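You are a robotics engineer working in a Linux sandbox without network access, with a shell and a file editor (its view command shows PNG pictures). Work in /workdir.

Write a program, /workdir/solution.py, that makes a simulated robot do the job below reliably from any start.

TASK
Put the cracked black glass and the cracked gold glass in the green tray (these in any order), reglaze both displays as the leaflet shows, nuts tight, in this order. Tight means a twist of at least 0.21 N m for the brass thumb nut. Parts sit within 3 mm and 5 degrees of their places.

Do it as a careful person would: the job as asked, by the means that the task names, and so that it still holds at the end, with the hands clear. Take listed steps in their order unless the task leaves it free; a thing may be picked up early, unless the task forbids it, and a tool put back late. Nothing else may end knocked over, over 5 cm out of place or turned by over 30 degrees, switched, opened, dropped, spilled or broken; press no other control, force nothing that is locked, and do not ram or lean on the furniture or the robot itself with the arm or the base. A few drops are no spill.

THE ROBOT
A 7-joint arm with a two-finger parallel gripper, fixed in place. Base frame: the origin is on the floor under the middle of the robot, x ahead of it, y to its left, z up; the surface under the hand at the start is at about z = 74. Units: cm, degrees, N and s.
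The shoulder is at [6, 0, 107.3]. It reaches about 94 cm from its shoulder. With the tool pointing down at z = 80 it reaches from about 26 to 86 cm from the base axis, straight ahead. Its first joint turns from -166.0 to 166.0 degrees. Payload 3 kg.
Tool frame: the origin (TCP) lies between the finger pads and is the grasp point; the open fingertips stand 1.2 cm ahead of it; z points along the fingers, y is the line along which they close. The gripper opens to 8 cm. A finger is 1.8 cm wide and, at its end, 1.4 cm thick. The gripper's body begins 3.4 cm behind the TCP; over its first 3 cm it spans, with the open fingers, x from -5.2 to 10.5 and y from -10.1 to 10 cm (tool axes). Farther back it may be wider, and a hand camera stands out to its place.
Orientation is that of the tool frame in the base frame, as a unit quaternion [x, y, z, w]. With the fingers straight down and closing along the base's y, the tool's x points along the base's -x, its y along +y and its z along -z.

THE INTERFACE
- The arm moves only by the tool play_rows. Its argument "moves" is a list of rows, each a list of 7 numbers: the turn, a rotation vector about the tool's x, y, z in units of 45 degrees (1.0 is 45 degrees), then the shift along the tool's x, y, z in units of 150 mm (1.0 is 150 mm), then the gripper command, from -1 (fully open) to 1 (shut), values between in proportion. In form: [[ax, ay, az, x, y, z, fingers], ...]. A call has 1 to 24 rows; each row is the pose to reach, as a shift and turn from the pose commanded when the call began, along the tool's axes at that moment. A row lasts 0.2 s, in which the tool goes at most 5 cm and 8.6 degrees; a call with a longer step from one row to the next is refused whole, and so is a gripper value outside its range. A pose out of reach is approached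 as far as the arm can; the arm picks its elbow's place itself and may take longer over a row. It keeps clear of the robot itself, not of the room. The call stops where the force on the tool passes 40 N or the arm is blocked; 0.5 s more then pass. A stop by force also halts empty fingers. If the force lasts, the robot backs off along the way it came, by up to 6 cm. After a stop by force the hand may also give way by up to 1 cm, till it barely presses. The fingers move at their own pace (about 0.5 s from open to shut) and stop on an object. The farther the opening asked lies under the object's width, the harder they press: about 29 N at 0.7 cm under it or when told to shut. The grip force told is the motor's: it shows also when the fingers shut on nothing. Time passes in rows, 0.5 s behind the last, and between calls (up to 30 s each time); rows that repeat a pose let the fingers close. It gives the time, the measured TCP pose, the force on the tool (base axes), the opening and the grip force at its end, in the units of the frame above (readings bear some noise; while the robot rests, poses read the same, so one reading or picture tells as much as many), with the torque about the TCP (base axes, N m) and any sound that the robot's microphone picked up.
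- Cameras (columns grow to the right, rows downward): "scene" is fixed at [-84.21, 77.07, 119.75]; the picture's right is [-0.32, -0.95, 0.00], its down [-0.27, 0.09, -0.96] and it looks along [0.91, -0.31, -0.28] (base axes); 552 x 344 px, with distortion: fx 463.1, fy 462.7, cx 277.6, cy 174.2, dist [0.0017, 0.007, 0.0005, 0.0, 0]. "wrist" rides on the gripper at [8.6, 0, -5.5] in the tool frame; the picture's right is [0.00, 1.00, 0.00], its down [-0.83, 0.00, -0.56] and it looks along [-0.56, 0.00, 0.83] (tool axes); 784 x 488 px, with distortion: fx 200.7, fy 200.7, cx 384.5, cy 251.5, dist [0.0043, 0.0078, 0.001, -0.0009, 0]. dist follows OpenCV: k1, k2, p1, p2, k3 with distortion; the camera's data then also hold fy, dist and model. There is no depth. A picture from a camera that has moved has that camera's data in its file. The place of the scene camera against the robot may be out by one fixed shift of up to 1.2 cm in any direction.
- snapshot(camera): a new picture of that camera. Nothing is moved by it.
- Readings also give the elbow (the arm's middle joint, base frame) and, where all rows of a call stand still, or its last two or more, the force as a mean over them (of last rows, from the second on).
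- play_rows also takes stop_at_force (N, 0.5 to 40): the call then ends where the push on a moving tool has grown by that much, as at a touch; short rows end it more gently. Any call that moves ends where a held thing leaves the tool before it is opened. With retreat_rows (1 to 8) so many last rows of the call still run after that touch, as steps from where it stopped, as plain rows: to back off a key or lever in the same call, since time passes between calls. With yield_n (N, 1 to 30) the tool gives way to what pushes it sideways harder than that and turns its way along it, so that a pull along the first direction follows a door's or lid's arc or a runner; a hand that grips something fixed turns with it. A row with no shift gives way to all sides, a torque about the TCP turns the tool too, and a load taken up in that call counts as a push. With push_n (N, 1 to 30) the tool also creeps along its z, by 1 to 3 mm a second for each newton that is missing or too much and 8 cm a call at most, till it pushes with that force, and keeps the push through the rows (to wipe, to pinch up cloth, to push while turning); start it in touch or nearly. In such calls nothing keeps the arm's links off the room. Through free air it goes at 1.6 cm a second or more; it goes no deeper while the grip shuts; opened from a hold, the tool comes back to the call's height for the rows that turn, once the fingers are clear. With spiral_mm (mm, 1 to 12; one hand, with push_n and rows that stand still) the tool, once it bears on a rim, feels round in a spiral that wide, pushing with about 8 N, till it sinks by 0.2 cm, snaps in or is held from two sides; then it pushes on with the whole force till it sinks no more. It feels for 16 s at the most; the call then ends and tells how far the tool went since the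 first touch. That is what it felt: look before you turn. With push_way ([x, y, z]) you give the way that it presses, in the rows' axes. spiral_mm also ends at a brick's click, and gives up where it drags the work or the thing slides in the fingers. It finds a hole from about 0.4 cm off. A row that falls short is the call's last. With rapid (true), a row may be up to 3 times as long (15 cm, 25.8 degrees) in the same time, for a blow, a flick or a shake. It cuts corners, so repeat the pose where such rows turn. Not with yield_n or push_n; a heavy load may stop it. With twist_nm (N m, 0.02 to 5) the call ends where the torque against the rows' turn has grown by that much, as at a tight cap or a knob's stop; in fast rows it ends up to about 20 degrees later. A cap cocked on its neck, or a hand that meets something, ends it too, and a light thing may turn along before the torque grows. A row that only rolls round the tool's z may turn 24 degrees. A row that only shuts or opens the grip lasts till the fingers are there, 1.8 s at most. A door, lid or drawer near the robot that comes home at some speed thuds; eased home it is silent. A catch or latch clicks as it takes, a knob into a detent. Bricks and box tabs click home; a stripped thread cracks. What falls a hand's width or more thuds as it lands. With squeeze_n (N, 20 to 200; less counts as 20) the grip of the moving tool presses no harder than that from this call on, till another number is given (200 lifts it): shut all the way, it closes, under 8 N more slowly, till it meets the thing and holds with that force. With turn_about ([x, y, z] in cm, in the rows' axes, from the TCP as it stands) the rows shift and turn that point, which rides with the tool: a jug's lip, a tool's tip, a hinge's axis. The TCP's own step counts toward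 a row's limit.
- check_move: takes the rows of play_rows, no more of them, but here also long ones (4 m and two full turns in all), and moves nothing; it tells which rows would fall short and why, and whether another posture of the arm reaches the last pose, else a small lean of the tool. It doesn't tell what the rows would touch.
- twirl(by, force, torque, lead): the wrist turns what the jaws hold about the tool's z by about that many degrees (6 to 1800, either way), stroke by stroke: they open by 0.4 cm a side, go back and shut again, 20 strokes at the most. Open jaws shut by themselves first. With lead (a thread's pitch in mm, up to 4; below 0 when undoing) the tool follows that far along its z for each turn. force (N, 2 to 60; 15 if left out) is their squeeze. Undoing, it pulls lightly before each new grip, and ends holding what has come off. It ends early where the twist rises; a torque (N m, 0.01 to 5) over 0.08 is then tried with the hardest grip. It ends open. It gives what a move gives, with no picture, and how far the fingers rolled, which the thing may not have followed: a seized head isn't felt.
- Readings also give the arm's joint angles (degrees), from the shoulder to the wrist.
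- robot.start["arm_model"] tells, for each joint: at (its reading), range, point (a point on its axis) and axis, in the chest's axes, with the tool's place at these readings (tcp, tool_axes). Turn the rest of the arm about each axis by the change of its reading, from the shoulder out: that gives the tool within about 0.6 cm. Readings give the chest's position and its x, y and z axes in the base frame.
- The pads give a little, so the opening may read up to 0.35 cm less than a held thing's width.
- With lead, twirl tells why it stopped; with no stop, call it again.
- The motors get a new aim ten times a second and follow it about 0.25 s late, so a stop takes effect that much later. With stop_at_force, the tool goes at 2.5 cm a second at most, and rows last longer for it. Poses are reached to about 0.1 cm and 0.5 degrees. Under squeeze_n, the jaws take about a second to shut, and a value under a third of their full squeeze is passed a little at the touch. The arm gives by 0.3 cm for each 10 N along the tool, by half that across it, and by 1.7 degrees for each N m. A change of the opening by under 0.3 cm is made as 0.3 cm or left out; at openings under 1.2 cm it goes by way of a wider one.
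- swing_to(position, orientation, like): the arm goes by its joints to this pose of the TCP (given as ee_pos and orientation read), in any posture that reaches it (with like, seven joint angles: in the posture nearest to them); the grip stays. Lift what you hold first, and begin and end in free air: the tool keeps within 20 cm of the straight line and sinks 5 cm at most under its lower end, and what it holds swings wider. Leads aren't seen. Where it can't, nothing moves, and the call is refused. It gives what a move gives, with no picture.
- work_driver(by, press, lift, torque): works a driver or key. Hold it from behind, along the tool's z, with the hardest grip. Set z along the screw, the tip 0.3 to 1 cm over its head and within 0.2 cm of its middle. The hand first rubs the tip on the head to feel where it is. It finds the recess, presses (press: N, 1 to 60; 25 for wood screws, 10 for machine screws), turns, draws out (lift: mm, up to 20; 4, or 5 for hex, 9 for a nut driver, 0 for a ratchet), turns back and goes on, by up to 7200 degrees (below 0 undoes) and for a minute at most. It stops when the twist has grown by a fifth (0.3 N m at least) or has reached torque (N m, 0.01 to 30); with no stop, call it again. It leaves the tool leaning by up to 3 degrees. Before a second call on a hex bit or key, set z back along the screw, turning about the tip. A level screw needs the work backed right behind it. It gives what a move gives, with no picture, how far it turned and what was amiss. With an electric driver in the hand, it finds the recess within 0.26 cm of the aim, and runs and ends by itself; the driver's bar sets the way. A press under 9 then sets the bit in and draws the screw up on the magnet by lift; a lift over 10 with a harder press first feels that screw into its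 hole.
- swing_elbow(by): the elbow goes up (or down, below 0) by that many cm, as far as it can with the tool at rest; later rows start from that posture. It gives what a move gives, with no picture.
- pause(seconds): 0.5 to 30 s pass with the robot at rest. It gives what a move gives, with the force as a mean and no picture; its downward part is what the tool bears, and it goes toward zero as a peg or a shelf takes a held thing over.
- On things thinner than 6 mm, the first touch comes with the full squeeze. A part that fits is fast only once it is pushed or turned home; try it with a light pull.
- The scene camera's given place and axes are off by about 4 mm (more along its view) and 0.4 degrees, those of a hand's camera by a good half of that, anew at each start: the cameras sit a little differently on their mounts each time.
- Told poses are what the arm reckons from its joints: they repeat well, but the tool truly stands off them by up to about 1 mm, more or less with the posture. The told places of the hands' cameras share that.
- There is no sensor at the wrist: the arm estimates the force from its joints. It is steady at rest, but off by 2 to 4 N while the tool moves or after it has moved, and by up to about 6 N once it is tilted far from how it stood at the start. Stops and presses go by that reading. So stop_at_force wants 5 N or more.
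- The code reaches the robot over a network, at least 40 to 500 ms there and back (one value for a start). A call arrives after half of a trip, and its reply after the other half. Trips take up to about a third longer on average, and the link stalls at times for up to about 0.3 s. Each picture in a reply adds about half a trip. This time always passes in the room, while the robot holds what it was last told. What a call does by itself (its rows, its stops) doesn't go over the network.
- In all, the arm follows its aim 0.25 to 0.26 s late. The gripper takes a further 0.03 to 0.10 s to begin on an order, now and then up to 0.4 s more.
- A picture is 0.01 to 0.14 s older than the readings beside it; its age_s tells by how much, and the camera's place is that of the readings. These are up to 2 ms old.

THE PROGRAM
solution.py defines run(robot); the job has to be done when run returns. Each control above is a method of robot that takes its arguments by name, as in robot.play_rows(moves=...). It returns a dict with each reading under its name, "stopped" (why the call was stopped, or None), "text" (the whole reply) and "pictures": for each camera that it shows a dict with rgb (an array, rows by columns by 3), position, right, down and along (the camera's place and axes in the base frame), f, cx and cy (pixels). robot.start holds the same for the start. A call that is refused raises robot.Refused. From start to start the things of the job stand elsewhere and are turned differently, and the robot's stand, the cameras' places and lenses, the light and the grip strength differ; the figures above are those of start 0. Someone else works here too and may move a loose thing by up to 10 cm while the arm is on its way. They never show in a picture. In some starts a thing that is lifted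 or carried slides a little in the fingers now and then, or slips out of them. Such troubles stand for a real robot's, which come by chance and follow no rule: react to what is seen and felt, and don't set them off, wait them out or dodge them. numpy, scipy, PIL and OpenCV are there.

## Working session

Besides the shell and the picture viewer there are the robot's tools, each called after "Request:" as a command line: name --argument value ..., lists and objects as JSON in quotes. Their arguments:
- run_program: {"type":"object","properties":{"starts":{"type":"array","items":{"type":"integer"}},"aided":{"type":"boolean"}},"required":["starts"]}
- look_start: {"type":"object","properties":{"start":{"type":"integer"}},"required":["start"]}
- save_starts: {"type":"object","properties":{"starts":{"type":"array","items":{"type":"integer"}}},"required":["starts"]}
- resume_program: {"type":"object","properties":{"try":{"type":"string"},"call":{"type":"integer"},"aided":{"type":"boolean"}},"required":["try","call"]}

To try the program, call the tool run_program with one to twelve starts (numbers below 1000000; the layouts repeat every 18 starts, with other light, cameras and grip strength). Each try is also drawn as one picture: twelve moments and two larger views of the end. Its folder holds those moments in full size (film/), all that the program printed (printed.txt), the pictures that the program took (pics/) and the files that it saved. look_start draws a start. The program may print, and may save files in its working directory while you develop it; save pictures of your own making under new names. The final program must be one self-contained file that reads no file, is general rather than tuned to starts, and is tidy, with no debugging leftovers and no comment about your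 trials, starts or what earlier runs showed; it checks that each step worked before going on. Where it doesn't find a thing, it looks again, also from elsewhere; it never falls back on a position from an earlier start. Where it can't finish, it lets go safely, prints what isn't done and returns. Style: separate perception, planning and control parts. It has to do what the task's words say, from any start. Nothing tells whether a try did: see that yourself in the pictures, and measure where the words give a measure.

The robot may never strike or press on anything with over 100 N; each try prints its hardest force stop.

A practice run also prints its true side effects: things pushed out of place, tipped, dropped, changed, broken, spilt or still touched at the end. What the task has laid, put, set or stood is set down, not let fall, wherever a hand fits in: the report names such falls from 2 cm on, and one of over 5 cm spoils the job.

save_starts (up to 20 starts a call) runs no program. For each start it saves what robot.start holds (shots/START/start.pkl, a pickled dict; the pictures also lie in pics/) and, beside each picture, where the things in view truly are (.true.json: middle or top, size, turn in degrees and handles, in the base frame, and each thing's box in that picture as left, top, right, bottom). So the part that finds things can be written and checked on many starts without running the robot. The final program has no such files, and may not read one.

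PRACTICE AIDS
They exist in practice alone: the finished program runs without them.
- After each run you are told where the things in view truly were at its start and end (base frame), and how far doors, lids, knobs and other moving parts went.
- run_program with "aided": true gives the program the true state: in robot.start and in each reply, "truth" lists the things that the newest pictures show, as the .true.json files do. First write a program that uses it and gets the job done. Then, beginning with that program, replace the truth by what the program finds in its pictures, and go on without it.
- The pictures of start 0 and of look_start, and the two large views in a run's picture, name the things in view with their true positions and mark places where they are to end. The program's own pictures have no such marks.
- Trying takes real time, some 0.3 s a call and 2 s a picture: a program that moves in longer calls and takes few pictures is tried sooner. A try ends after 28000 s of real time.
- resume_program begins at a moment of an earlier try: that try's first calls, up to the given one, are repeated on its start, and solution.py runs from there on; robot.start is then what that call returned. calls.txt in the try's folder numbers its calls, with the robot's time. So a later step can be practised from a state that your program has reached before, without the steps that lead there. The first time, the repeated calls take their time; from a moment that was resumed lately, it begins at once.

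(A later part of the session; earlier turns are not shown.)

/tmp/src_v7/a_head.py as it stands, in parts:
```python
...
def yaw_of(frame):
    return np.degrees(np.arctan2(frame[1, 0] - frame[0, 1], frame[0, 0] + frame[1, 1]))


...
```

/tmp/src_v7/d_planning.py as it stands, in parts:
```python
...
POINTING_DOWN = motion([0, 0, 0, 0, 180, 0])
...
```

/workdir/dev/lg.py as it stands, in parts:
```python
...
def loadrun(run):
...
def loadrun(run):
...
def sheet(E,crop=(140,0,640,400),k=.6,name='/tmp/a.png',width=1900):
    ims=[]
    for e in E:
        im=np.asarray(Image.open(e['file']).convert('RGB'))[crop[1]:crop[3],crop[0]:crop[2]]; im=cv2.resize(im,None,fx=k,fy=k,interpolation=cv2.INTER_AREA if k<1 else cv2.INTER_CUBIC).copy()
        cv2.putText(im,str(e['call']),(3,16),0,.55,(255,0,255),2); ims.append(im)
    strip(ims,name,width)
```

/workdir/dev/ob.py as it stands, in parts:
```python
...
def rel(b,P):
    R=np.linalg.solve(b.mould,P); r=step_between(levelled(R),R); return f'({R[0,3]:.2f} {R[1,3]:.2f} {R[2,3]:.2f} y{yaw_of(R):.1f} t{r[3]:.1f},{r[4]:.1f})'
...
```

```bash
cd /workdir && cat dev/lg.py dev/ob.py dev/mk2.py dev/trace.py; cat /tmp/v.py /tmp/first.py /tmp/lim.py; ls runs | tail -30
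```

```text
import pickle,glob,json,sys,time
from PIL import Image
exec(''.join(open(f).read() for f in sorted(glob.glob('/workdir/src/[a-f]_*.py'))))
np.set_printoptions(precision=2,suppress=True,linewidth=170)
def loadrun(run):
    d=glob.glob(f'/workdir/runs/{run}*')[0]
    L=pickle.load(open(d+'/log.pkl','rb')); cal=Calibration(); M=None
    fs=sorted((f for f in glob.glob(d+'/pics/*_wrist.png')),key=lambda f:int(f.split('/')[-1].split('_')[0]))
    E=[e for e in L if isinstance(e,dict)]; fs=fs[-len(E):]
    for e in L:
        if not isinstance(e,dict): M,cal.values=e[0],e[1].copy()
    for e,f in zip(E,fs): e['file']=f
    return M,cal,E
def pic(e,cal):
    p=Picture(dict(e['shot'],rgb=np.asarray(Image.open(e['file']).convert('RGB'))),cal,e['tool']@e['mount'] if 'mount' in e else None); p.cover_gripper(e['tool'],e['opening']); return p
def draw(p,items,crop=None,k=2,gain=1,gamma=1):
    im=cv2.resize(np.clip(255*(p.rgb*gain/255)**gamma,0,255).astype(np.uint8),None,fx=k,fy=k,interpolation=cv2.INTER_CUBIC)
    for pts,col in items:
        for u,v in (p.project(pts)+.5)*k-.5:
            if abs(u)<9000 and abs(v)<9000: cv2.circle(im,(int(u*16),int(v*16)),14,col,-1,cv2.LINE_AA,4)
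    if crop: im=im[crop[1]*k:crop[3]*k,crop[0]*k:crop[2]*k]
    return im
def save(ims,name='/tmp/a.png',cols=2):
    h=max(i.shape[0] for i in ims);w=max(i.shape[1] for i in ims);rows=-(-len(ims)//cols);O=np.zeros((h*rows,w*min(cols,len(ims)),3),np.uint8)
    for n,i in enumerate(ims): O[(n//cols)*h:(n//cols)*h+i.shape[0],(n%cols)*w:(n%cols)*w+i.shape[1]]=i
    Image.fromarray(O).save(name)
def true(e,name,near=None):
    L=[pose(*t['centre'][:2],t['foot_top_z'][0],t['yaw']+180*('guide bar' in name)) for t in e['truth'] if t['name']==name]
    return L if near is None else min(L,key=lambda P:apart(P,near))
def overlay(p,kind,P,crop=None,k=2,gamma=.75):
    m=find_edges(p,kind.edges,P,1.5); pts=transform(P,m[0]); e=np.full(len(pts),9.); e[m[3]]=misfit(p,P,m)
    if crop is None:
        px=p.project(transform(P,kind.edges[:,:3])); a=np.clip(px.min(0)-15,0,[784,488]).astype(int); b=np.clip(px.max(0)+15,0,[784,488]).astype(int); crop=(*a,*b)
    return draw(p,[(pts[abs(e)<.45],(0,255,0)),(pts[(abs(e)>=.45)&(abs(e)<.9)],(0,160,255)),(pts[abs(e)>=.9],(255,0,0))],crop,k,1,gamma)
def strip(ims,name='/tmp/a.png',width=1900):
    rows=[[]]
    for i in ims:
        if sum(j.shape[1] for j in rows[-1])+i.shape[1]>width and rows[-1]: rows.append([])
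        rows[-1].append(i)
    O=np.zeros((sum(max(i.shape[0] for i in r) for r in rows),max(sum(i.shape[1] for i in r) for r in rows),3),np.uint8); y=0
    for r in rows:
        x=0
        for i in r: O[y:y+i.shape[0],x:x+i.shape[1]]=i; x+=i.shape[1]
        y+=max(i.shape[0] for i in r)
    Image.fromarray(O).save(name)
_loadrun=loadrun
def loadrun(run):
    d=glob.glob(f'/workdir/runs/{run}*')[0]
    if glob.glob(d+'/log.pkl'): return _loadrun(run)
    mount=motion([8.6,0,-5.5,0,0,0]); mount[:3,:3]=np.array([[0,1,0],[-.8272,0,-.5619],[-.5619,0,.8272]]).T; mount=motion(step_between(np.eye(4),mount)); E=[]
    for f in sorted(glob.glob(d+'/pics/*_wrist.png'),key=lambda f:int(f.split('/')[-1].split('_')[0]))[1:]:
        shot=json.load(open(f[:-3]+'json')); E.append(dict(call=int(f.split('/')[-1].split('_')[0]),file=f,shot=shot,mount=mount,tool=camera_pose(shot)@np.linalg.inv(mount),opening=7.,truth=[]))
    c=f'/tmp/cal_{d.split("/")[-1]}.pkl'
    if not glob.glob(c):
        cal=Calibration(); g=search(EMPTY_MOULD,[pic(E[1],cal)],pose(30,0,76),(55,80),count=1,scale=2.)[0][1]
        g=levelled(detect(EMPTY_MOULD,[pic(E[1],cal)],g,(10,10),(0,-3,3),(1,1,1,.01,.01,3))[0].pose)
        s=calibrate(cal,[pic(e,cal) for e in E[2:11]],g); print('cal support',s.support); pickle.dump((s.pose,cal.values),open(c,'wb'))
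    cal=Calibration(); M,cal.values=pickle.load(open(c,'rb')); return M,cal,E
def sheet(E,crop=(140,0,640,400),k=.6,name='/tmp/a.png',width=1900):
    ims=[]
    for e in E:
        im=np.asarray(Image.open(e['file']).convert('RGB'))[crop[1]:crop[3],crop[0]:crop[2]]; im=cv2.resize(im,None,fx=k,fy=k,interpolation=cv2.INTER_AREA if k<1 else cv2.INTER_CUBIC).copy()
        cv2.putText(im,str(e['call']),(3,16),0,.55,(255,0,255),2); ims.append(im)
    strip(ims,name,width)
# offline bench from a run: stock, with the first n transfers done
exec(open('/workdir/dev/fl.py').read())
class _A: kinematics=Kinematics({'chest position':[0.03,0,107.3],'arm_model':dict(point=[[5.97,0,0]])})
def offline(run,n):
    M,cal,E=loadrun(run); b=Bench(_A()); b.fixture.pose=M; b.survey=lambda v:[pic(e,cal) for e in E[10:16] if abs(e['tool'][2,3]-M[2,3]-24)<1][:3]; b.take_stock()
    job=Job.__new__(Job); job.bench=b; job.bars=[]; job.nuts=[]; b.locate=lambda h:None; out=[]
    class H:
        def transfer(s,part,seat):
            out.append((part,seat))
            if len(out)>n: raise Unfinished
            part.pose,part.host=seat.pose,seat.host; return part
    job.handler=H()
    try:
        for f in (job.scrap_glasses,job.lay_displays,job.set_bars,job.lay_glasses,job.lay_pads,job.set_plate,job.start_nuts): f()
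    except Unfinished: pass
    return (b,*out[-1])
def rel(b,P):
    R=np.linalg.solve(b.mould,P); r=step_between(levelled(R),R); return f'({R[0,3]:.2f} {R[1,3]:.2f} {R[2,3]:.2f} y{yaw_of(R):.1f} t{r[3]:.1f},{r[4]:.1f})'
def plot(b,extra=(),name='/tmp/a.png',k=10,win=((-50,45),(-26,30))):
    xs,ys=np.arange(*win[0],1/k),np.arange(*win[1],1/k)[::-1]; R=b.relief(); H=np.zeros((len(ys),len(xs)))
    for i,y in enumerate(ys): H[i]=8-R.clearances(transform(b.surface,np.c_[xs,np.full(len(xs),y),np.full(len(xs),8)]))
    im=cv2.applyColorMap(np.clip(H*36,0,255).astype(np.uint8),cv2.COLORMAP_TURBO)[...,::-1].copy()
    for pts,col in extra:
        for x,y,_ in transform(np.linalg.inv(b.mould),pts): cv2.circle(im,(int((x-win[0][0])*k),int((win[1][1]-y)*k)),1,col,-1)
    if name: Image.fromarray(im).save(name)
    return im
# usage: mk2.py <run> <transfers done> <further transfers|99> [extra dev files] -> solution.py that resumes inside the next transfer
import sys,base64,subprocess,os
exec(open('/workdir/dev/lg.py').read())
M,cal,E=loadrun(sys.argv[1])
class A: pass
b=Bench(A()); b.fixture.pose=M; b.survey=lambda v:[pic(e,cal) for e in E[10:16] if abs(e['tool'][2,3]-M[2,3]-24)<1][:3]; b.take_stock()
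print([p.kind.name.split()[-1] for p in b.parts],len(b.pedestals),len(b.leaflets))
blob=base64.b64encode(pickle.dumps(dict(M=M.tolist(),cal=cal.values.tolist(),mount=E[0]['mount'].tolist(),leaflets=[l.tolist() for l in b.leaflets],pedestals=[l.tolist() for l in b.pedestals],parts=[(p.kind.name,p.pose.tolist()) for p in b.parts]))).decode()
open('/tmp/body.py','w').write(f'''

import base64
_B = pickle.loads(base64.b64decode("{blob}")); _N = dict(done={sys.argv[2]}, more={sys.argv[3]}, n=0); AT_TOOL = True
def _prepare(robot):
    st = robot.start; st.setdefault('arm_model', dict(point=[[5.97, 0, 0]])); st.setdefault('chest position', [0.03, 0, 107.3])
    if 'wrist' not in (st.get('pictures') or {{}}): st['pictures'] = robot.r.snapshot(camera='wrist')['pictures']
    return robot
def get_ready(job):
    arm, b = job.arm, job.bench; arm.mount = np.array(_B['mount']); arm.calibration.values = np.array(_B['cal']); arm.asked_opening = arm.opening
    b.fixture.pose = np.array(_B['M']); LOG.append((b.mould, arm.calibration.values.copy())); K = {{k.name: k for k in (*b.LOOSE_KINDS, DISPLAY)}}
    b.leaflets, b.pedestals = [list(map(np.array, _B[k])) for k in ('leaflets', 'pedestals')]; b.parts = [Part(K[n], np.array(p)) for n, p in _B['parts']]
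Job.get_ready = get_ready
_t2, _l2 = Handler.transfer, Bench.locate
def transfer(s, part, seat):
    _N['n'] += 1
    if _N['n'] <= _N['done']:
        part.pose, part.host = seat.pose, seat.host; return part
    if _N['n'] > _N['done'] + _N['more']: raise Unfinished('enough')
    if _N['n'] == _N['done'] + 1:
        _N['live'] = True
        if AT_TOOL: part.pose = pose(*s.arm.tool[:3, 3], yaw_of(s.bench.mould) + {os.environ.get('YAW', 0)}); part.handled = True
        s.arm.lift(3); s.bench.find_again(part); s.bench.locate(seat.host); s.make_ready(part, seat)
    return _t2(s, part, seat)
Handler.transfer = transfer
if {os.environ.get('OLD', 0)}: Job.sides = lambda s, k: (1, -1)
Bench.locate = lambda s, h: _l2(s, h) if _N.get('live') else None
''')
subprocess.run(['/workdir/build.sh','dev/trace.py','/tmp/body.py']+sys.argv[4:])


# ---- dev tracing (not part of the final program) ----
import pickle, sys, time as _time
np.set_printoptions(precision=2, suppress=True, linewidth=170)
LOG = []; _out = open('trace.txt', 'w'); _S = {}
def note(*a): print(*a, file=_out, flush=True)
def _where(n=2):
    f = sys._getframe(n); names = []
    while f and len(names) < 3:
        if f.f_code.co_name not in ('<listcomp>', '<genexpr>', '<lambda>', 'move', '_w'): names.append(f.f_code.co_name)
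        f = f.f_back
    return '<'.join(names)
def _rel(P):
    M = _S['job'].bench.mould
    R = np.linalg.solve(M, P); r = step_between(levelled(R), R)
    return f'({R[0,3]:.2f} {R[1,3]:.2f} {R[2,3]:.2f} y{yaw_of(R):.1f} t{r[3]:.1f},{r[4]:.1f})'
def _truth(kind, P):
    T = [t for t in LOG[-1]['truth'] if t['name'] == kind.name and 'centre' in t]
    if not T: return ''
    t = min(T, key=lambda t: np.hypot(*(np.array(t['centre'][:2]) - P[:2, 3])))
    return f' TRUTH {_rel(pose(*t["centre"], t["yaw"]))[:-10]}) tilt {t["tilt"]}'
class _Proxy:
    def __init__(s, r): s.r = r; s.start = r.start; s.Refused = r.Refused; s.n = 0
    def __getattr__(s, name):
        def _w(**k):
            s.n += 1; r = getattr(s.r, name)(**k)
            if name == 'snapshot':
                a = _S['job'].arm; shot = r['pictures']['wrist']
                LOG.append(dict(label=_where(3), call=s.n, tool=a.tool, mount=a.mount, opening=a.opening, truth=r.get('truth') or [], fits=[], shot={k: v for k, v in shot.items() if k != 'rgb'}))
            elif name == 'twirl': note(f'  #{s.n} twirl {k["by"]:.0f} rolled {r.get("fingers rolled")} strokes {r.get("strokes")} z{r["ee_pos"][2]} q7 {r["joint angles"][6]} t{r["t"]}', r['stopped'] or '')
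            elif 'spiral_mm' in k: note(f'  #{s.n} SPIRAL z{r["ee_pos"][2]} t{r["t"]}', r['stopped'], [l for l in r['text'].split('\n') if 'spiral' in l or 'touch' in l])
            elif r.get('stopped'): note(f'  #{s.n} STOP {_where(3)}: {r["stopped"][8:70]} F={r["wrist_force"]} w={r["grip_width"]}')
            elif 'short' in r['text']: note(f'  #{s.n} SHORT {_where(3)}', r['text'][-200:])
            return r
        return _w
def _wrapfit(fn):
    def _w(kind, guess, pictures, *a, **k):
        s = fn(kind, guess, pictures, *a, **k); c = sys._getframe(1).f_code.co_name
        if c == '<genexpr>' and sys._getframe(2).f_code.co_name == 'refresh': c = 'refresh' + '_x' * bool(kind.righting)
        if c not in ('track', '<listcomp>', '<genexpr>', 'detect', 'accounts_for', 'has_moved'):
            d = step_between(guess, s.pose); LOG[-1]['fits'].append((kind.name, guess, s.pose, s.merit))
            T = [t for t in LOG[-1]['truth'] if t['name'] == kind.name]; tr = ''
            T = [t for t in T if 'centre' in t]
            if T: t = min(T, key=lambda t: np.hypot(*(np.array(t['centre'][:2]) - s.pose[:2, 3]))); tr = f' err{s.pose[:2,3]-t["centre"][:2]}'
            if c == 'measure_hold': tr += f' hold{np.linalg.solve(_S["job"].arm.tool, s.pose)[:3,3]}'
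            note(f'  #{_S["robot"].n} {c[:12]:12s} {_rel(s.pose)} m{s.merit:.2f} moved {np.linalg.norm(d[:3]):.2f}/{np.linalg.norm(d[3:]):.1f}{tr}')
        return s
    return _w
fit = _wrapfit(fit); track = _wrapfit(track)
def _kn(k): return next(n for n, v in globals().items() if v is k)
def _trace(cls, name, before=None, after=None):
    fn = getattr(cls, name)
    def _w(self, *a, **k):
        if before: note(before(self, *a, **k))
        r = fn(self, *a, **k)
        if after: note(after(self, r, *a, **k))
        return r
    setattr(cls, name, _w)
_trace(Handler, 'transfer', lambda s, p, *a: f'{p.kind.name} at {_rel(p.pose)} t={s.arm.reading["t"]} #{_S["robot"].n}')
_trace(Handler, 'approach', None, lambda s, r, *a: '  grasp ' + ('NONE' if r[0] is None else f'h{heading_of(r[0].tool):.0f} {transform(r[0].tool,(0,0,1.2))} lean {180-tilt_of(r[0].tool):.0f} open {r[0].opening:.1f}'))
_trace(Bench, 'look_for', lambda s, k, *a: f'  LOOK_FOR {k.name} #{_S["robot"].n}', lambda s, r, *a: f'   found {_rel(r.pose)} m{r.merit:.2f} {_kn(r.kind)}' + _truth(r.kind, r.pose))
_trace(Handler, 'shove', lambda s, p, k: f'  SHOVE #{_S["robot"].n} {_rel(k.tool @ POINTING_DOWN)} by {k.shift @ s.bench.mould[:2, :2]}')
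_trace(Handler, 'turn_over', lambda s, p, k: f'  TURN_OVER #{_S["robot"].n} {_kn(p.kind)} {_rel(k[0])}')
_trace(Bench, 'find_again', None, lambda s, r, p: f'   taken as {_kn(p.kind)} {_rel(p.pose)}')
_trace(Bench, 'review_rest', None, lambda s, r, n: '  pedestals ' + ' '.join(_rel(t) for t in s.pedestals if apart(t, n) < 12))
_trace(Handler, 'lead_in', lambda s, *a: '  LEAD_IN')
_trace(Planner, 'shift', None, lambda s, r, *a: f'  drag plan {r and r.bearing} cpu {_time.process_time():.0f}')
_trace(Handler, 'put_back', lambda s: f'  put_back holding={s.bench.load is not None}')
_trace(Bench, 'find_mould', None, lambda s, r: (LOG.append((s.mould, s.arm.calibration.values.copy())), f'mould {s.mould[:3,3]} {yaw_of(s.mould):.2f} cal {s.arm.calibration.values}')[1])
_trace(Bench, 'take_stock', None, lambda s, r: 'stock ' + ' '.join(p.kind.name.split()[-1] for p in s.parts) + ' leaflets ' + ' '.join(_rel(l) for l in s.leaflets))
_trace(Job, 'gap_under', None, lambda s, r, n: f'  #{_S["robot"].n} gap {r:.2f} {_rel(n.pose)}')
_trace(Bench, 'locate', lambda s, h: _S.update(before=h.pose) or f'  locate {h.kind.name}', lambda s, r, h: f'   shifted {step_between(_S["before"], h.pose)[[0,1,5]]}' if h.pose is not _S['before'] else '   same')
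_hm = Bench.has_moved
def _has_moved(s, h, *a):
    r = _hm(s, h, *a)
    if r: note('  HAS_MOVED', h.kind.name)
    return r
Bench.has_moved = _has_moved
_mv, _lw = Arm.move, Arm.lower; MOVES = []
def move(s, *t, **k):
    a = s.tool; r = _mv(s, *t, **k); MOVES.append((sys._getframe(1).f_code.co_name, _S['robot'].n, a, t[-1], s.tool, r)); return r
def _lower(s, t, *a, **k):
    b = s.tool; r = _lw(s, t, *a, **k); MOVES.append(('lower', _S['robot'].n, b, t, s.tool, r)); return r
Arm.move, Arm.lower = move, _lower
_rt = Arm.resists_turning
def _resists(arm, squeeze):
    seen = []; play = arm.play
    def spy(*a, **k): r = play(*a, **k); seen.append(f'{arm.reading["ft_torque"][2]*100:.0f}/{arm.opening*100-280:.0f}'); g.append(arm.reading['gripper_force']); return r
    g = []; arm.play = spy; r = _rt(arm, squeeze); del arm.play; note('  RESISTS', r, max(g), *seen); return r
Arm.resists_turning = _resists
_trace(Job, '__init__', lambda s, r: _S.update(job=s) or 'start')
_run = run
def _prepare(robot): return robot
def run(robot):
    _S['robot'] = _Proxy(robot); t = _time.time()
    try: _run(_prepare(_S['robot']))
    finally:
        note(f'real {_time.time()-t:.0f}s cpu {_time.process_time():.0f}s pictures {len(LOG)}'); pickle.dump(LOG, open('log.pkl', 'wb')); pickle.dump(MOVES, open('moves.pkl', 'wb'))
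exec(open('/workdir/dev/ob.py').read())
b,part,seat=offline('068_start703',6)
M,cal,E=loadrun('068_start703'); D={e['call']:e for e in E}
def bl(e):
    b.arm.look=lambda: pic(e,cal); return b.look()
ims=[]
for calls in ((227,229),(231,233,236),(252,254,256,258,260,262),(245,247,249)):
  for f in (bl,lambda e:pic(e,cal)):
    ps=[f(D[c]) for c in calls]
    s=max((fit(NEW_GLASS,M@pose(13.55,-5.83,-.84,-1.2)@motion([0,0,0,0,t,0])@pose(yaw=y),ps,FALLEN,WIDELY) for t in (15,22,30) for y in (0,180)),key=lambda s:s.merit)
    print(calls,rel(b,s.pose),f'{s.merit:.2f} s{s.support:.2f} l{s.likeness:.2f} v{s.visible:.2f}')
    if f is bl and len(calls)==2: P=s.pose; ims+=[overlay(p,NEW_GLASS,P,None,4) for p in ps]
ps=[bl(D[c]) for c in (227,229)]; area=b.under(M@pose(6.3,-3))
for h in range(5): print(h,[(round(sc,2),rel(b,p)[:22]) for sc,p in search(NEW_GLASS,ps,area@pose(z=h),(15,15),count=5)])
print([(rel(b,x.pose),round(float(x.merit),2)) for x in b.recognise(NEW_GLASS,ps,area,(15,15),.2,part)])
ims+=[overlay(bl(D[c]),NEW_GLASS,P,None,4) for c in (233,258,260,247)]
strip(ims)

_pl = Arm.play
def play(s, *a, **k):
    r = _pl(s, *a, **k); note('play', _S['robot'].n, s.tool[:3, 3], s.reading['joint angles'], r)
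    if _S['robot'].n > 9: raise SystemExit
    return r
Arm.play = play
_r0 = run
def run(robot):
    note(robot.start['ee_pos'], robot.start['joint angles'], robot.start['arm_model'])
    try: _r0(robot)
    except SystemExit: pass

_fa9 = Bench.find_again; _C9 = dict(n=0)
def find_again(s, part):
    _C9['n'] += 1
    if _C9['n'] > 6: raise Unfinished('too many')
    return _fa9(s, part)
Bench.find_again = find_again
058_start607
058_start608
058_start609
058_start610
058_start611
059_start503
060_start503
061_start503
062_start510
063_start510
064_start510
065_start503
066_start308
067_start124
068_start700
068_start701
068_start702
068_start703
068_start704
068_start705
068_start706
068_start707
068_start708
068_start709
068_start710
068_start711
069_start700
070_start703
070_start710
070_start711
```

```bash
cd /workdir && ls runs/068_start711 runs/068_start711/film; cat runs/068_start711/printed.txt; wc -l runs/068_start711/calls.txt; head -5 runs/068_start711/calls.txt; grep -n -i "stop\|force" runs/068_start711/calls.txt | head -40
```

```text
runs/068_start711:
calls.txt
film
film.png
pics
printed.txt
solution.py

runs/068_start711/film:
00_0s.png
01_67s.png
02_115s.png
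03_179s.png
04_294s.png
05_466s.png
06_729s.png
07_903s.png
08_1116s.png
09_1399s.png
10_1740s.png
11_2127s.png
The bare display has slipped from the fingers.
The new white glass has slipped from the fingers.
The new white glass has slipped from the fingers.
Stopped: the new white glass was not found. Not done: lay the new glasses; lay the press pads; set the press plate over the studs; put the nuts on the studs; tighten the nuts.
947 runs/068_start711/calls.txt
1 0.1 s snapshot
2 2.2 s play_rows
3 4.8 s play_rows
4 5.0 s snapshot
5 9.5 s play_rows
```

```bash
cd /workdir && cat > /tmp/v2.py <<'E'
exec(open('/workdir/dev/ob.py').read())
M,cal,E=loadrun('068_start711')
print(len(E),M[:3,3],yaw_of(M))
class B: mould=M
for e in E[10:]:
    T=e['tool']; print(e['call'],rel(B,T@POINTING_DOWN),end=' | ')
E
python3 /tmp/v2.py | cut -c1-20000; cat dev/fl.py
```

```text
cal support 0.9126083594010354
407 [51.55 11.08 76.04] -90.04448190948172
27 (5.10 3.61 12.60 y90.1 t-21.8,-0.0) | 29 (28.00 -7.93 24.00 y89.9 t-0.0,-0.0) | 32 (0.01 -7.98 23.98 y89.9 t0.0,-0.0) | 34 (-29.96 -8.06 23.96 y89.9 t0.0,-0.0) | 37 (-28.24 13.51 12.95 y89.9 t-0.0,-0.0) | 39 (-20.28 13.65 13.00 y89.8 t0.0,-0.0) | 42 (-19.22 -9.41 5.40 y103.9 t-0.1,0.2) | 49 (-19.24 -9.26 1.07 y103.4 t0.0,-0.2) | 56 (-25.59 13.22 2.96 y67.5 t-0.0,0.3) | 57 (-25.59 13.23 2.96 y67.5 t-0.0,0.3) | 59 (-25.57 13.19 1.30 y68.0 t-0.1,0.4) | 65 (-25.60 13.16 -0.21 y67.5 t-0.4,-0.0) | 69 (-25.68 13.16 3.77 y68.0 t-0.4,-0.0) | 72 (-28.19 -11.54 5.44 y103.5 t0.1,-0.1) | 79 (-28.15 -11.46 1.01 y103.5 t0.1,-0.1) | 86 (-22.89 12.01 2.97 y68.2 t-0.0,-0.0) | 87 (-22.89 12.01 2.97 y68.2 t-0.0,-0.0) | 89 (-22.85 11.95 1.24 y67.7 t0.0,-0.1) | 95 (-22.88 12.00 -0.14 y67.7 t0.0,-0.1) | 99 (-22.88 11.95 3.83 y67.7 t0.0,-0.0) | 101 (-19.33 -8.98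 5.16 y103.7 t-0.0,-0.2) | 108 (-19.32 -8.94 0.95 y103.7 t-0.0,-0.2) | 114 (4.23 1.98 3.28 y89.8 t0.1,0.3) | 115 (4.23 1.98 3.28 y89.8 t0.1,0.3) | 118 (4.21 1.97 1.54 y90.3 t0.3,0.0) | 123 (4.19 2.02 1.29 y90.3 t-0.1,-0.2) | 127 (4.17 2.00 5.29 y90.3 t0.3,0.0) | 130 (-28.33 -11.14 5.24 y103.4 t-0.0,0.1) | 137 (-28.27 -11.10 0.90 y103.9 t-0.0,0.1) | 143 (-17.66 -4.33 13.01 y90.2 t0.2,-0.1) | 145 (-9.63 -4.26 13.00 y90.2 t0.1,-0.0) | 148 (-4.63 -2.34 13.02 y149.8 t0.0,-0.1) | 150 (-4.58 -2.36 13.02 y90.0 t0.0,-0.1) | 152 (-4.47 -2.37 12.98 y29.8 t-0.1,-0.2) | 155 (-23.55 -11.56 13.05 y149.9 t0.1,-0.1) | 157 (-23.54 -11.57 13.05 y89.8 t0.0,-0.1) | 159 (-23.45 -11.57 13.00 y29.9 t-0.0,-0.1) | 162 (-3.54 -6.47 13.02 y150.1 t0.1,-0.0) | 164 (-3.52 -6.47 13.01 y90.1 t0.0,-0.0) | 166 (-3.42 -6.57 12.95 y30.1 t-0.0,-0.2) | 169 (28.03 -8.06 23.84 y89.7 t0.1,0.1) | 171 (-0.01 -7.97 24.10 y90.1 t0.1,-0.3) | 173 (-29.98 -7.93 24.12 y90.2 t0.1,-0.3) | 176 (1.91 -3.18 12.98 y149.6 t0.2,-0.0) | 178 (1.90 -2.91 12.99 y90.1 t0.1,-0.0) | 180 (1.92 -2.92 12.98 y29.9 t0.1,-0.1) | 183 (26.09 -8.79 13.10 y149.9 t0.2,-0.1) | 185 (26.10 -8.69 13.07 y90.0 t-0.1,0.0) | 187 (26.15 -8.72 13.04 y30.1 t-0.2,-0.0) | 189 (-45.03 -6.58 12.86 y149.7 t-0.1,-0.0) | 192 (-45.00 -6.54 13.02 y90.0 t0.2,0.0) | 193 (-45.00 -6.54 13.01 y90.0 t0.2,0.0) | 195 (-35.99 0.10 19.99 y109.8 t0.3,0.2) | 197 (-19.95 -13.88 19.96 y70.1 t0.1,-0.1) | 199 (-12.01 5.13 19.95 y89.9 t0.2,-0.1) | 201 (12.00 5.17 19.98 y89.9 t0.2,-0.1) | 204 (16.04 -13.89 19.98 y110.3 t-0.1,0.0) | 206 (28.06 0.10 20.02 y70.1 t0.0,-0.1) | 209 (-18.63 -10.91 13.05 y150.0 t0.1,0.0) | 211 (-18.57 -10.90 12.99 y89.9 t0.0,0.0) | 213 (-18.56 -10.93 12.99 y30.2 t-0.0,-0.1) | 215 (-4.97 -12.30 13.00 y149.8 t0.4,-0.0) | 217 (-4.97 -12.33 13.02 y90.1 t-0.1,-0.0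) | 220 (-4.94 -12.32 13.02 y29.9 t-0.2,-0.2) | 222 (-7.35 -18.98 12.99 y149.9 t0.2,0.0) | 224 (-7.27 -18.98 13.00 y89.9 t0.2,0.1) | 226 (-7.22 -18.98 12.97 y30.1 t0.1,0.1) | 229 (-17.61 -4.31 13.00 y89.6 t-0.2,-0.1) | 231 (-9.60 -4.30 12.97 y90.2 t0.2,0.1) | 233 (-15.07 -4.26 12.92 y149.8 t-0.1,0.1) | 235 (-15.12 -4.30 12.95 y89.8 t-0.1,0.0) | 237 (-15.08 -4.25 13.02 y30.1 t-0.1,-0.0) | 240 (-4.05 1.07 12.98 y89.9 t-0.0,0.1) | 242 (4.04 1.01 12.97 y89.9 t-0.0,0.1) | 245 (-15.11 -5.26 4.75 y30.0 t0.2,0.1) | 252 (-17.09 -10.97 13.06 y89.6 t0.0,-0.2) | 254 (-9.07 -10.95 12.97 y90.1 t0.1,0.2) | 256 (-17.15 -10.91 13.01 y90.1 t0.1,0.2) | 258 (-9.06 -10.98 12.99 y89.7 t0.0,-0.2) | 261 (-4.39 -2.18 13.05 y149.7 t0.1,-0.3) | 263 (-4.31 -2.19 13.03 y90.1 t-0.1,-0.0) | 265 (-4.29 -2.22 13.04 y30.2 t-0.2,-0.2) | 267 (3.05 -3.47 12.98 y149.7 t-0.0,-0.1) | 269 (3.13 -3.45 12.97 y89.8 t0.3,-0.1) | 271 (3.17 -3.44 12.98 y29.9 t0.2,-0.2) | 274 (-23.67 -11.50 13.02 y149.9 t0.0,0.1) | 276 (-23.60 -11.47 13.02 y89.9 t-0.0,0.1) | 278 (-23.57 -11.48 13.01 y30.1 t-0.1,0.0) | 280 (28.06 -8.05 23.85 y89.7 t0.2,-0.2) | 282 (-0.03 -8.03 24.00 y90.1 t-0.1,0.2) | 284 (-29.98 -8.13 24.04 y90.1 t-0.1,0.3) | 287 (25.90 -7.90 12.75 y150.0 t0.1,-0.5) | 289 (26.00 -8.05 12.94 y90.0 t0.1,-0.0) | 291 (26.02 -8.10 12.97 y29.8 t-0.1,-0.1) | 293 (-45.02 -6.18 12.77 y149.9 t-0.2,-0.1) | 295 (-45.00 -6.05 13.06 y90.2 t0.1,-0.1) | 296 (-45.00 -6.04 13.05 y90.2 t0.1,-0.1) | 298 (-35.98 0.03 20.00 y109.6 t0.3,-0.0) | 300 (-19.95 -13.88 20.02 y69.9 t-0.1,-0.1) | 303 (-12.00 5.08 19.98 y90.0 t0.0,0.1) | 305 (11.97 5.07 19.99 y90.0 t0.0,0.1) | 307 (16.00 -13.92 20.05 y109.8 t-0.1,0.1) | 309 (28.07 0.08 20.04 y70.0 t-0.2,0.1) | 311 (-18.76 -10.96 13.11 y149.8 t0.1,0.1) | 313 (-18.68 -10.91 13.08 y90.1 t-0.0,0.0) | 316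 (-18.67 -10.96 13.03 y29.9 t-0.1,-0.1) | 318 (-4.89 -12.40 12.99 y150.0 t0.3,-0.1) | 320 (-4.89 -12.40 12.94 y89.9 t0.2,-0.1) | 322 (-4.79 -12.37 12.95 y30.2 t0.2,-0.2) | 324 (-5.93 -18.95 12.95 y149.7 t-0.0,-0.2) | 326 (-5.92 -18.97 12.99 y89.8 t0.0,-0.1) | 328 (-5.87 -18.95 13.01 y29.8 t-0.0,-0.1) | 331 (-17.18 -11.02 12.98 y90.0 t-0.1,0.2) | 333 (-9.12 -11.00 13.00 y90.0 t-0.1,0.2) | 335 (-14.05 -9.19 13.03 y149.6 t0.1,-0.0) | 337 (-14.00 -9.13 13.00 y90.1 t0.1,-0.0) | 339 (-13.97 -9.22 13.00 y30.0 t0.1,0.3) | 344 (-14.03 -10.28 3.32 y-164.9 t-0.2,0.1) | 350 (-18.62 -12.18 12.98 y89.4 t-0.0,-0.1) | 352 (-10.56 -12.23 12.94 y89.9 t-0.4,0.0) | 354 (-18.62 -12.19 12.97 y89.8 t0.1,-0.1) | 356 (-10.56 -12.21 13.03 y89.8 t0.0,-0.1) | 359 (-4.51 -2.33 12.99 y150.0 t0.1,-0.1) | 361 (-4.48 -2.34 12.96 y90.0 t-0.1,0.2) | 363 (-4.48 -2.37 12.98 y30.1 t-0.2,0.1) | 365 (-24.27 -11.73 13.00 y149.9 t-0.1,0.3) | 367 (-24.19 -11.71 12.99 y89.7 t-0.1,-0.2) | 369 (-24.22 -11.79 12.96 y30.0 t0.1,0.1) | 371 (0.33 -4.53 13.02 y150.1 t0.2,-0.3) | 373 (0.33 -4.50 13.00 y89.9 t-0.0,0.1) | 376 (0.30 -4.50 12.99 y30.0 t-0.1,-0.0) | 378 (27.98 -8.06 24.04 y89.7 t0.2,-0.0) | 380 (-0.06 -8.03 23.96 y90.0 t-0.0,-0.1) | 382 (-30.00 -7.98 23.97 y90.0 t-0.0,-0.1) | 384 (27.91 -19.05 12.96 y149.7 t0.1,0.2) | 386 (27.98 -19.07 12.97 y90.0 t0.1,0.1) | 388 (28.05 -19.03 12.99 y30.0 t0.1,0.0) | 391 (2.34 -3.04 12.97 y149.7 t-0.0,0.2) | 393 (2.36 -3.04 12.97 y89.9 t0.0,-0.2) | 395 (2.38 -3.04 12.96 y29.8 t0.2,0.0) | 397 (25.87 -8.01 13.03 y149.9 t0.4,0.0) | 399 (25.89 -8.02 13.01 y90.0 t0.1,0.0) | 401 (25.94 -8.00 13.00 y30.2 t-0.0,-0.0) | 403 (-36.00 0.16 20.05 y109.5 t-0.0,-0.1) | 405 (-19.96 -13.86 20.06 y70.1 t0.0,-0.1) | 407 (-11.91 5.11 19.93 y90.0 t0.2,0.2) | 409 (12.05 5.06 19.91 y89.9 t0.2,0.2) |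 412 (15.98 -13.90 19.94 y109.9 t0.2,-0.1) | 414 (28.05 0.09 19.97 y69.9 t-0.1,0.1) | 416 (-19.68 -11.40 12.95 y149.9 t0.0,0.1) | 418 (-19.61 -11.36 12.91 y89.9 t-0.0,0.1) | 420 (-19.61 -11.45 13.00 y29.9 t0.1,-0.1) | 423 (4.21 2.25 5.47 y89.7 t1.7,-3.8) | 427 (4.25 2.37 1.23 y89.7 t0.4,-2.0) | 431 (0.20 -2.17 12.98 y90.0 t0.0,0.0) | 433 (8.16 -2.11 12.98 y90.0 t0.0,0.0) | 435 (-3.86 -2.35 13.04 y150.1 t0.0,-0.2) | 437 (-3.82 -2.33 13.02 y90.0 t0.0,0.1) | 439 (-3.72 -2.38 12.99 y30.0 t-0.0,0.0) | 441 (0.49 -2.28 13.04 y149.8 t-0.2,-0.1) | 443 (0.59 -2.28 12.99 y89.8 t0.1,0.2) | 445 (0.66 -2.30 12.99 y30.0 t0.0,0.1) | 447 (27.99 -7.96 24.02 y90.0 t0.1,-0.2) | 450 (0.00 -7.98 23.90 y90.1 t-0.1,0.3) | 452 (-29.97 -7.95 23.97 y90.1 t-0.1,0.2) | 454 (25.42 -8.96 12.96 y149.9 t-0.2,-0.1) | 456 (25.46 -8.93 12.90 y89.8 t0.3,-0.1) | 458 (25.48 -8.95 12.93 y30.0 t-0.1,-0.1) | 460 (-24.05 -12.18 13.01 y149.8 t-0.1,-0.1) | 462 (-24.01 -12.21 12.98 y89.8 t0.2,0.2) | 464 (-24.01 -12.24 13.02 y30.1 t0.1,0.1) | 466 (-45.05 -6.13 12.98 y149.9 t0.1,0.2) | 469 (-44.99 -6.14 12.95 y90.0 t0.0,0.2) | 470 (-44.99 -6.14 12.95 y90.0 t0.0,0.2) | 472 (-36.00 0.05 19.98 y109.7 t-0.1,-0.2) | 474 (-19.96 -13.98 19.95 y70.2 t0.3,0.0) | 476 (-11.93 5.08 19.94 y89.9 t0.0,-0.1) | 478 (12.01 5.01 20.01 y89.8 t0.0,-0.1) | 480 (15.97 -13.97 20.01 y110.0 t-0.0,0.0) | 482 (28.03 -0.00 19.99 y70.0 t-0.0,0.3) | 484 (-19.23 -11.29 12.98 y149.9 t0.2,0.1) | 486 (-19.14 -11.24 12.97 y90.0 t0.2,0.0) | 488 (-19.15 -11.29 12.97 y30.1 t0.1,-0.1) | 491 (0.22 -2.12 13.02 y89.9 t-0.2,0.1) | 493 (8.16 -2.22 13.02 y89.9 t-0.2,0.1) | 495 (-0.75 -4.08 13.05 y149.7 t-0.1,-0.2) | 497 (-0.66 -4.06 13.02 y89.9 t0.2,-0.1) | 499 (-0.61 -4.09 13.03 y30.0 t0.1,0.3) | 501 (27.98 -8.06 24.05 y89.6 t0.0,0.2) | 503 (-0.00 -7.97 23.96 y90.0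 t0.0,-0.2) | 505 (-30.01 -7.93 23.97 y90.0 t0.0,-0.2) | 507 (-14.29 -11.42 13.04 y149.6 t0.1,-0.2) | 509 (-14.28 -11.41 13.04 y89.8 t0.1,0.1) | 511 (-14.26 -11.44 12.98 y29.9 t-0.0,-0.0) | 514 (-4.02 1.09 12.98 y90.0 t0.1,0.0) | 516 (3.95 1.05 12.96 y90.1 t0.1,0.0) | 519 (-14.37 -12.33 3.31 y165.1 t0.0,0.2) | 525 (-18.57 -10.34 13.10 y90.0 t0.1,-0.4) | 527 (-10.57 -10.36 13.04 y90.0 t0.1,-0.3) | 529 (-18.56 -10.42 13.00 y89.9 t-0.0,0.1) | 531 (-10.55 -10.34 12.99 y89.9 t-0.0,0.0) | 533 (-4.54 -2.30 13.01 y149.6 t0.1,-0.1) | 536 (-4.43 -2.28 13.00 y89.9 t0.0,-0.1) | 538 (-4.39 -2.25 12.96 y30.1 t-0.0,-0.2) | 540 (0.18 -2.57 13.03 y149.8 t0.3,-0.1) | 542 (0.20 -2.54 13.02 y89.9 t0.3,-0.1) | 544 (0.25 -2.52 12.96 y30.2 t-0.2,-0.2) | 546 (-23.98 -12.32 12.99 y149.6 t0.1,0.2) | 548 (-23.92 -12.32 13.00 y90.0 t0.1,0.1) | 550 (-23.89 -12.39 12.96 y30.0 t0.1,0.0) | 552 (27.98 -8.04 23.94 y89.9 t-0.0,0.1) | 554 (-0.01 -8.02 23.97 y90.0 t0.0,0.1) | 556 (-29.97 -7.92 24.00 y89.9 t0.0,0.1) | 559 (2.30 -3.08 13.02 y149.7 t-0.0,-0.3) | 561 (2.32 -3.05 13.00 y89.8 t-0.1,-0.3) | 563 (2.31 -3.11 12.98 y29.9 t0.1,-0.1) | 565 (26.08 -8.65 12.95 y149.9 t0.1,-0.1) | 567 (26.13 -8.68 12.97 y90.1 t0.1,-0.2) | 569 (26.08 -8.71 12.98 y30.1 t0.2,0.1) | 571 (-45.01 -6.30 12.95 y149.7 t0.4,0.0) | 573 (-45.01 -6.31 12.97 y89.9 t0.0,0.0) | 574 (-45.00 -6.31 12.96 y89.9 t0.0,0.0) | 576 (-36.00 0.09 19.96 y109.8 t0.1,0.0) | 578 (-20.03 -13.86 20.03 y69.9 t0.2,0.1) | 580 (-11.99 5.07 19.93 y89.9 t-0.2,-0.0) | 582 (12.00 5.05 20.01 y89.9 t-0.0,-0.0) | 584 (16.00 -13.88 20.02 y110.0 t0.0,0.0) | 586 (28.00 0.03 20.01 y70.2 t-0.1,0.0) | 589 (-5.72 -18.99 13.04 y149.6 t-0.1,-0.1) | 591 (-5.71 -18.94 13.04 y90.0 t0.0,-0.2) | 593 (-5.67 -18.92 13.04 y30.0 t0.0,0.1) | 595 (-19.68 -11.41 13.05 y149.9 t0.2,0.0)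 | 597 (-19.73 -11.40 13.00 y89.9 t0.2,0.0) | 599 (-19.66 -11.43 13.00 y29.9 t0.1,-0.1) | 601 (-18.60 -10.31 12.99 y89.9 t0.1,0.1) | 603 (-10.60 -10.33 12.98 y89.9 t0.1,0.1) | 605 (-14.55 -10.37 12.95 y150.1 t-0.0,-0.0) | 607 (-14.52 -10.36 12.95 y89.9 t-0.1,-0.1) | 609 (-14.52 -10.38 12.95 y30.1 t-0.0,0.1) | 612 (-14.59 -11.38 3.26 y164.8 t-0.1,-0.0) | 619 (-16.91 -12.80 13.03 y89.9 t0.5,0.2) | 621 (-8.90 -12.86 13.04 y89.9 t0.2,-0.0) | 623 (-16.94 -12.82 13.02 y89.9 t0.2,-0.1) | 625 (-8.99 -12.81 13.01 y89.9 t0.2,-0.1) | 627 (2.78 -3.84 12.99 y150.0 t0.2,0.0) | 629 (2.75 -3.85 12.97 y89.9 t0.2,0.0) | 631 (2.78 -3.86 12.98 y30.0 t0.0,-0.1) | 633 (-24.22 -11.86 12.98 y149.9 t0.0,-0.0) | 635 (-24.22 -11.88 12.96 y90.0 t0.0,-0.1) | 637 (-24.19 -11.96 13.02 y29.8 t-0.1,-0.1) | 639 (-4.75 -2.90 12.97 y149.9 t0.1,-0.0) | 641 (-4.73 -2.89 12.99 y90.0 t0.0,-0.1) | 644 (-4.66 -2.89 13.01 y29.9 t0.1,0.2) | 646 (28.01 -8.09 23.98 y89.9 t-0.1,-0.0) | 648 (-0.02 -7.97 23.99 y89.9 t-0.1,-0.0) | 650 (-30.00 -7.90 23.96 y89.9 t-0.1,-0.0) | 652 (25.35 -9.07 12.93 y149.7 t-0.1,-0.2) | 654 (25.43 -9.02 12.93 y90.0 t0.1,0.3) | 656 (25.47 -8.99 12.95 y30.1 t-0.0,0.2) | 658 (-19.31 -10.82 13.00 y150.0 t-0.0,-0.3) | 660 (-19.32 -10.85 13.00 y90.1 t-0.1,0.0) | 662 (-19.28 -10.88 13.02 y30.1 t-0.2,-0.1) | 664 (-35.97 0.13 20.05 y109.7 t0.2,-0.3) | 666 (-19.96 -13.96 20.05 y69.9 t0.0,0.2) | 668 (-11.94 5.01 20.02 y89.9 t-0.1,-0.1) | 670 (11.99 4.97 20.03 y89.9 t-0.1,-0.1) | 672 (15.94 -13.99 20.02 y109.8 t0.1,-0.2) | 674 (28.03 0.03 19.91 y69.9 t-0.0,-0.0) | 677 (-28.93 -12.56 13.07 y149.9 t0.2,-0.0) | 679 (-28.83 -12.53 13.12 y90.0 t0.3,-0.0) | 680 (-28.83 -12.53 13.12 y90.0 t0.3,-0.0) | 682 (-6.60 -19.03 13.00 y149.9 t0.1,-0.0) | 684 (-6.52 -19.00 13.01 y90.0 t0.2,-0.0) | 686 (-6.55 -18.98 12.98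 y29.7 t0.1,-0.0) | 689 (4.20 2.26 5.53 y90.2 t2.3,-3.4) | 695 (4.25 2.32 1.27 y89.7 t1.2,-1.6) | 698 (0.23 -2.21 13.00 y89.7 t0.2,0.1) | 700 (8.23 -2.10 12.99 y90.2 t0.0,-0.2) | 702 (-3.88 -2.38 13.02 y149.8 t0.2,-0.1) | 704 (-3.79 -2.32 13.02 y90.0 t0.2,-0.1) | 706 (-3.72 -2.37 12.93 y30.2 t0.1,-0.3) | 708 (0.49 -2.25 13.00 y149.8 t0.0,-0.1) | 710 (0.57 -2.18 12.98 y89.9 t-0.0,-0.1) | 712 (0.60 -2.22 12.99 y30.0 t0.0,0.2) | 715 (28.04 -8.04 24.03 y90.0 t0.1,0.1) | 717 (0.01 -7.93 24.01 y90.0 t0.1,0.1) | 719 (-30.00 -7.86 23.92 y89.9 t-0.1,0.1) | 721 (28.01 -18.96 12.86 y149.8 t-0.0,-0.4) | 723 (28.02 -18.96 13.04 y90.0 t-0.1,0.1) | 725 (28.02 -19.02 12.99 y30.1 t-0.1,0.0) | 727 (25.99 -8.06 13.01 y149.9 t-0.0,0.1) | 729 (25.98 -8.03 13.00 y89.8 t-0.1,0.1) | 731 (26.01 -8.03 13.04 y30.0 t-0.2,-0.0) | 733 (-19.26 -10.93 13.00 y149.6 t0.0,0.1) | 735 (-19.21 -10.88 13.05 y89.9 t-0.0,0.0) | 737 (-19.14 -10.93 13.02 y30.2 t-0.1,-0.1) | 739 (-35.98 0.01 20.09 y110.0 t0.2,-0.2) | 741 (-19.98 -13.97 20.00 y70.0 t0.2,-0.1) | 743 (-11.96 5.06 20.03 y90.1 t0.1,0.3) | 745 (12.01 4.96 19.98 y89.8 t0.0,0.0) | 747 (15.99 -13.98 19.92 y109.8 t-0.2,-0.2) | 749 (28.01 0.02 20.01 y69.9 t0.1,0.3) | 752 (-5.86 -18.98 12.95 y149.9 t-0.0,0.0) | 754 (-5.83 -18.93 13.00 y90.0 t0.1,0.0) | 756 (-5.80 -18.96 12.98 y30.0 t0.1,-0.0) | 758 (-5.72 -12.41 12.96 y149.9 t0.0,-0.1) | 760 (-5.64 -12.37 12.94 y89.9 t0.0,-0.2) | 762 (-5.62 -12.35 13.03 y29.9 t-0.1,-0.3) | 764 (0.15 -2.17 12.97 y90.0 t0.0,0.0) | 766 (8.17 -2.13 13.01 y90.0 t0.0,0.0) | 768 (-0.77 -4.34 12.99 y150.0 t0.1,0.0) | 770 (-0.69 -4.31 13.01 y90.1 t-0.0,-0.0) | 772 (-0.72 -4.35 13.01 y30.0 t-0.1,-0.1) | 774 (5.73 6.64 12.98 y150.1 t-0.1,-0.2) | 776 (5.77 6.69 12.99 y90.0 t-0.1,-0.3) | 778 (5.82 6.63 12.98 y29.8 t0.2,0.1) | 780 (-8.80 -1.19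 13.05 y149.9 t0.0,-0.2) | 782 (-8.73 -1.14 13.03 y89.9 t0.0,-0.3) | 784 (-8.70 -1.26 13.03 y30.1 t-0.3,0.1) | 786 (28.03 -8.05 23.93 y89.8 t0.1,0.1) | 788 (-0.01 -8.04 23.98 y89.8 t0.1,0.1) | 791 (-29.99 -7.93 23.98 y89.8 t0.1,0.1) | 793 (-13.12 -12.67 12.99 y150.0 t-0.0,-0.2) | 795 (-13.10 -12.69 12.97 y90.0 t0.2,-0.1) | 797 (-13.03 -12.69 12.98 y30.3 t0.1,-0.2) | 799 (-3.98 1.04 13.05 y89.6 t0.1,0.0) | 801 (4.03 0.98 12.95 y90.0 t0.1,-0.1) | 805 (-12.59 -15.76 3.32 y-75.7 t-0.1,5.8) | 811 (-12.52 -15.89 -0.75 y-76.1 t0.0,6.2) | 814 (-12.54 -15.85 0.19 y-76.1 t0.1,6.2) | 819 (-22.17 -11.91 5.77 y-168.0 t0.5,6.5) | 834 (-23.77 -10.35 12.96 y90.0 t-0.1,0.2) | 836 (-15.79 -10.38 13.02 y90.1 t-0.1,0.2) | 838 (-13.45 -11.98 13.04 y149.9 t-0.1,-0.4) | 840 (-13.40 -12.07 12.98 y89.9 t0.1,-0.0) | 842 (-13.39 -12.08 12.97 y29.9 t0.1,-0.2) | 846 (-15.29 -13.13 4.83 y-175.8 t3.9,-15.2) | 849 (-15.37 -13.18 0.42 y-176.1 t2.5,-14.4) | 854 (-4.19 2.05 3.28 y89.8 t0.2,-0.3) | 855 (-4.19 2.05 3.29 y89.8 t0.3,-0.3) | 857 (-4.22 2.02 1.68 y89.8 t0.2,-0.4) | 862 (-4.18 2.04 1.31 y89.8 t0.4,0.3) | 865 (-4.18 2.03 5.35 y90.1 t0.2,0.1) | 868 (-1.03 -17.20 2.89 y-178.3 t-0.0,-0.1) | 870 (-0.73 -17.16 2.89 y-177.8 t-0.0,-0.1) | 873 (-0.75 -17.17 -0.66 y-177.8 t-0.0,-0.2) | 878 (0.09 -6.41 4.52 y0.5 t-0.1,-0.3) | 879 (0.09 -6.41 4.52 y0.5 t-0.1,-0.3) | 881 (0.06 -6.43 2.87 y0.1 t1.0,-0.6) | 887 (0.08 -6.40 2.10 y0.1 t1.4,-0.4) | 890 (0.04 -6.47 6.09 y0.1 t1.4,-0.4) | 894 (-0.90 15.76 2.95 y153.8 t0.2,0.1) | 900 (-0.84 15.73 -0.58 y154.1 t-0.1,0.2) | 904 (-0.07 6.42 4.63 y179.8 t-0.2,0.1) | 905 (-0.07 6.42 4.62 y179.8 t-0.2,0.1) | 907 (-0.01 6.47 2.84 y-179.8 t1.6,0.1) | 912 (-0.01 6.43 2.06 y-179.9 t3.3,0.0) | 915 (0.03 6.53 5.97 y-179.9 t3.3,0.1) | 918 (20.61 -7.39 5.26 y92.3 t-0.2,0.1) | 924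 (20.66 -7.24 0.89 y92.3 t0.1,-0.4) | 929 (8.32 -5.16 13.01 y90.1 t0.0,-0.0) | 931 (16.32 -5.10 13.02 y90.0 t0.0,-0.1) | 933 (15.81 -6.75 12.98 y149.7 t-0.1,-0.1) | 935 (15.79 -6.79 12.96 y90.2 t0.3,0.1) | 937 (15.81 -6.78 12.98 y30.0 t0.2,0.0) | 940 (-4.01 1.04 12.96 y89.7 t0.1,0.1) | 942 (4.01 1.06 13.03 y89.7 t0.1,0.1) | 945 (15.79 -7.77 3.46 y165.0 t0.0,-0.1) | 951 (10.02 -11.43 13.04 y89.8 t-0.1,0.0) | 953 (18.03 -11.49 13.04 y89.8 t-0.1,0.0) | 955 (10.03 -11.47 12.95 y89.9 t-0.1,0.1) | 957 (18.07 -11.43 13.01 y90.0 t0.1,-0.0) | 959 (14.17 -11.05 13.01 y150.1 t-0.1,0.2) | 961 (14.23 -11.06 13.02 y89.8 t0.0,-0.2) | 963 (14.22 -11.05 13.01 y29.9 t0.2,0.1) | 966 (14.28 -15.72 3.19 y91.9 t-0.0,-0.1) | 969 (14.37 -15.75 -0.85 y91.9 t0.0,-0.1) | 974 (2.53 -6.01 12.95 y90.0 t0.2,0.1) | 976 (10.54 -6.01 12.96 y90.0 t0.2,0.1) | 978 (27.97 -7.99 23.96 y90.0 t0.2,0.1) | 981 (-0.03 -7.93 23.96 y89.8 t-0.1,0.1) | 983 (-30.03 -7.88 23.97 y89.8 t-0.1,0.1) | 985 (-24.45 -9.79 12.99 y149.5 t0.1,-0.0) | 987 (-24.43 -9.88 13.03 y89.8 t0.2,-0.1) | 989 (-24.37 -9.88 12.99 y30.2 t0.2,-0.1) | 991 (-35.95 0.05 20.01 y110.0 t0.1,-0.1) | 993 (-20.04 -13.99 19.94 y69.9 t0.2,-0.0) | 995 (-12.01 5.07 20.03 y89.9 t-0.1,-0.0) | 997 (12.00 5.01 20.06 y89.9 t-0.1,-0.0) | 999 (15.93 -13.97 20.02 y109.9 t-0.1,-0.2) | 1001 (28.02 0.06 20.01 y69.8 t-0.1,0.3) | 1003 (-24.07 -14.09 12.93 y150.0 t-0.3,-0.1) | 1005 (-24.05 -14.01 12.96 y90.2 t0.1,-0.2) | 1006 (-24.05 -14.00 12.96 y90.2 t0.1,-0.2) | 1008 (24.95 -6.63 13.01 y150.0 t0.1,-0.1) | 1010 (25.00 -6.59 12.99 y89.8 t0.1,-0.0) | 1012 (24.98 -6.52 12.99 y29.9 t-0.0,-0.1) | 
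exec(open('/workdir/dev/lg.py').read())
KINDS={k.name:k for k in (TRAY,GOLD_GLASS,BLACK_GLASS,DISPLAY,BAR,NEW_GLASS,PAD,PLATE,NUT)}
def falls(prefix):
    for d in sorted(glob.glob(f'/workdir/runs/{prefix}*')):
        try: S=pickle.load(open(d+'/states.pkl','rb'))
        except OSError: continue
        M,cal,E=loadrun(d.split('/')[-1])
        for st in S:
            es=[e for e in E if e['call']>st['call']][:4]
            name,guess,_=st['parts'][st['part']]
            T=[t for t in es[-1]['truth'] if t['name']==name and 'centre' in t]
            others=[p for i,(n,p,h) in enumerate(st['parts']) if n==name and i!=st['part']]
            if not T: continue
            t=min(T,key=lambda t: apart(pose(*t['centre']),guess)+30*any(np.linalg.norm(np.array(t['centre'])-o[:3,3]-[0,0,KINDS[name].size[2]/2])<.4 for o in others))
            yield dict(id=f'{d[-3:]}#{st["call"]}',st=st,es=es,cal=cal,kind=KINDS[name],guess=guess,truth=t,M=st['mould'])
def crop_at(p,xyz,r=70,k=1.5):
    u,v=p.project(np.array([xyz],float))[0].astype(int); u=np.clip(u,r,784-r); v=np.clip(v,r,488-r); return (u-r,v-r,u+r,v+r)
```

```bash
cd /workdir && cat > /tmp/v2.py <<'E'
exec(open('/workdir/dev/ob.py').read())
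M,cal,E=loadrun('068_start711'); D={e['call']:e for e in E}
sheet([D[c] for c in (143,145,235,245,252,254,337,344,352,423,427,509)],crop=(110,0,670,420),k=.84)
E
python3 /tmp/v2.py
```

```text
(no output)
```

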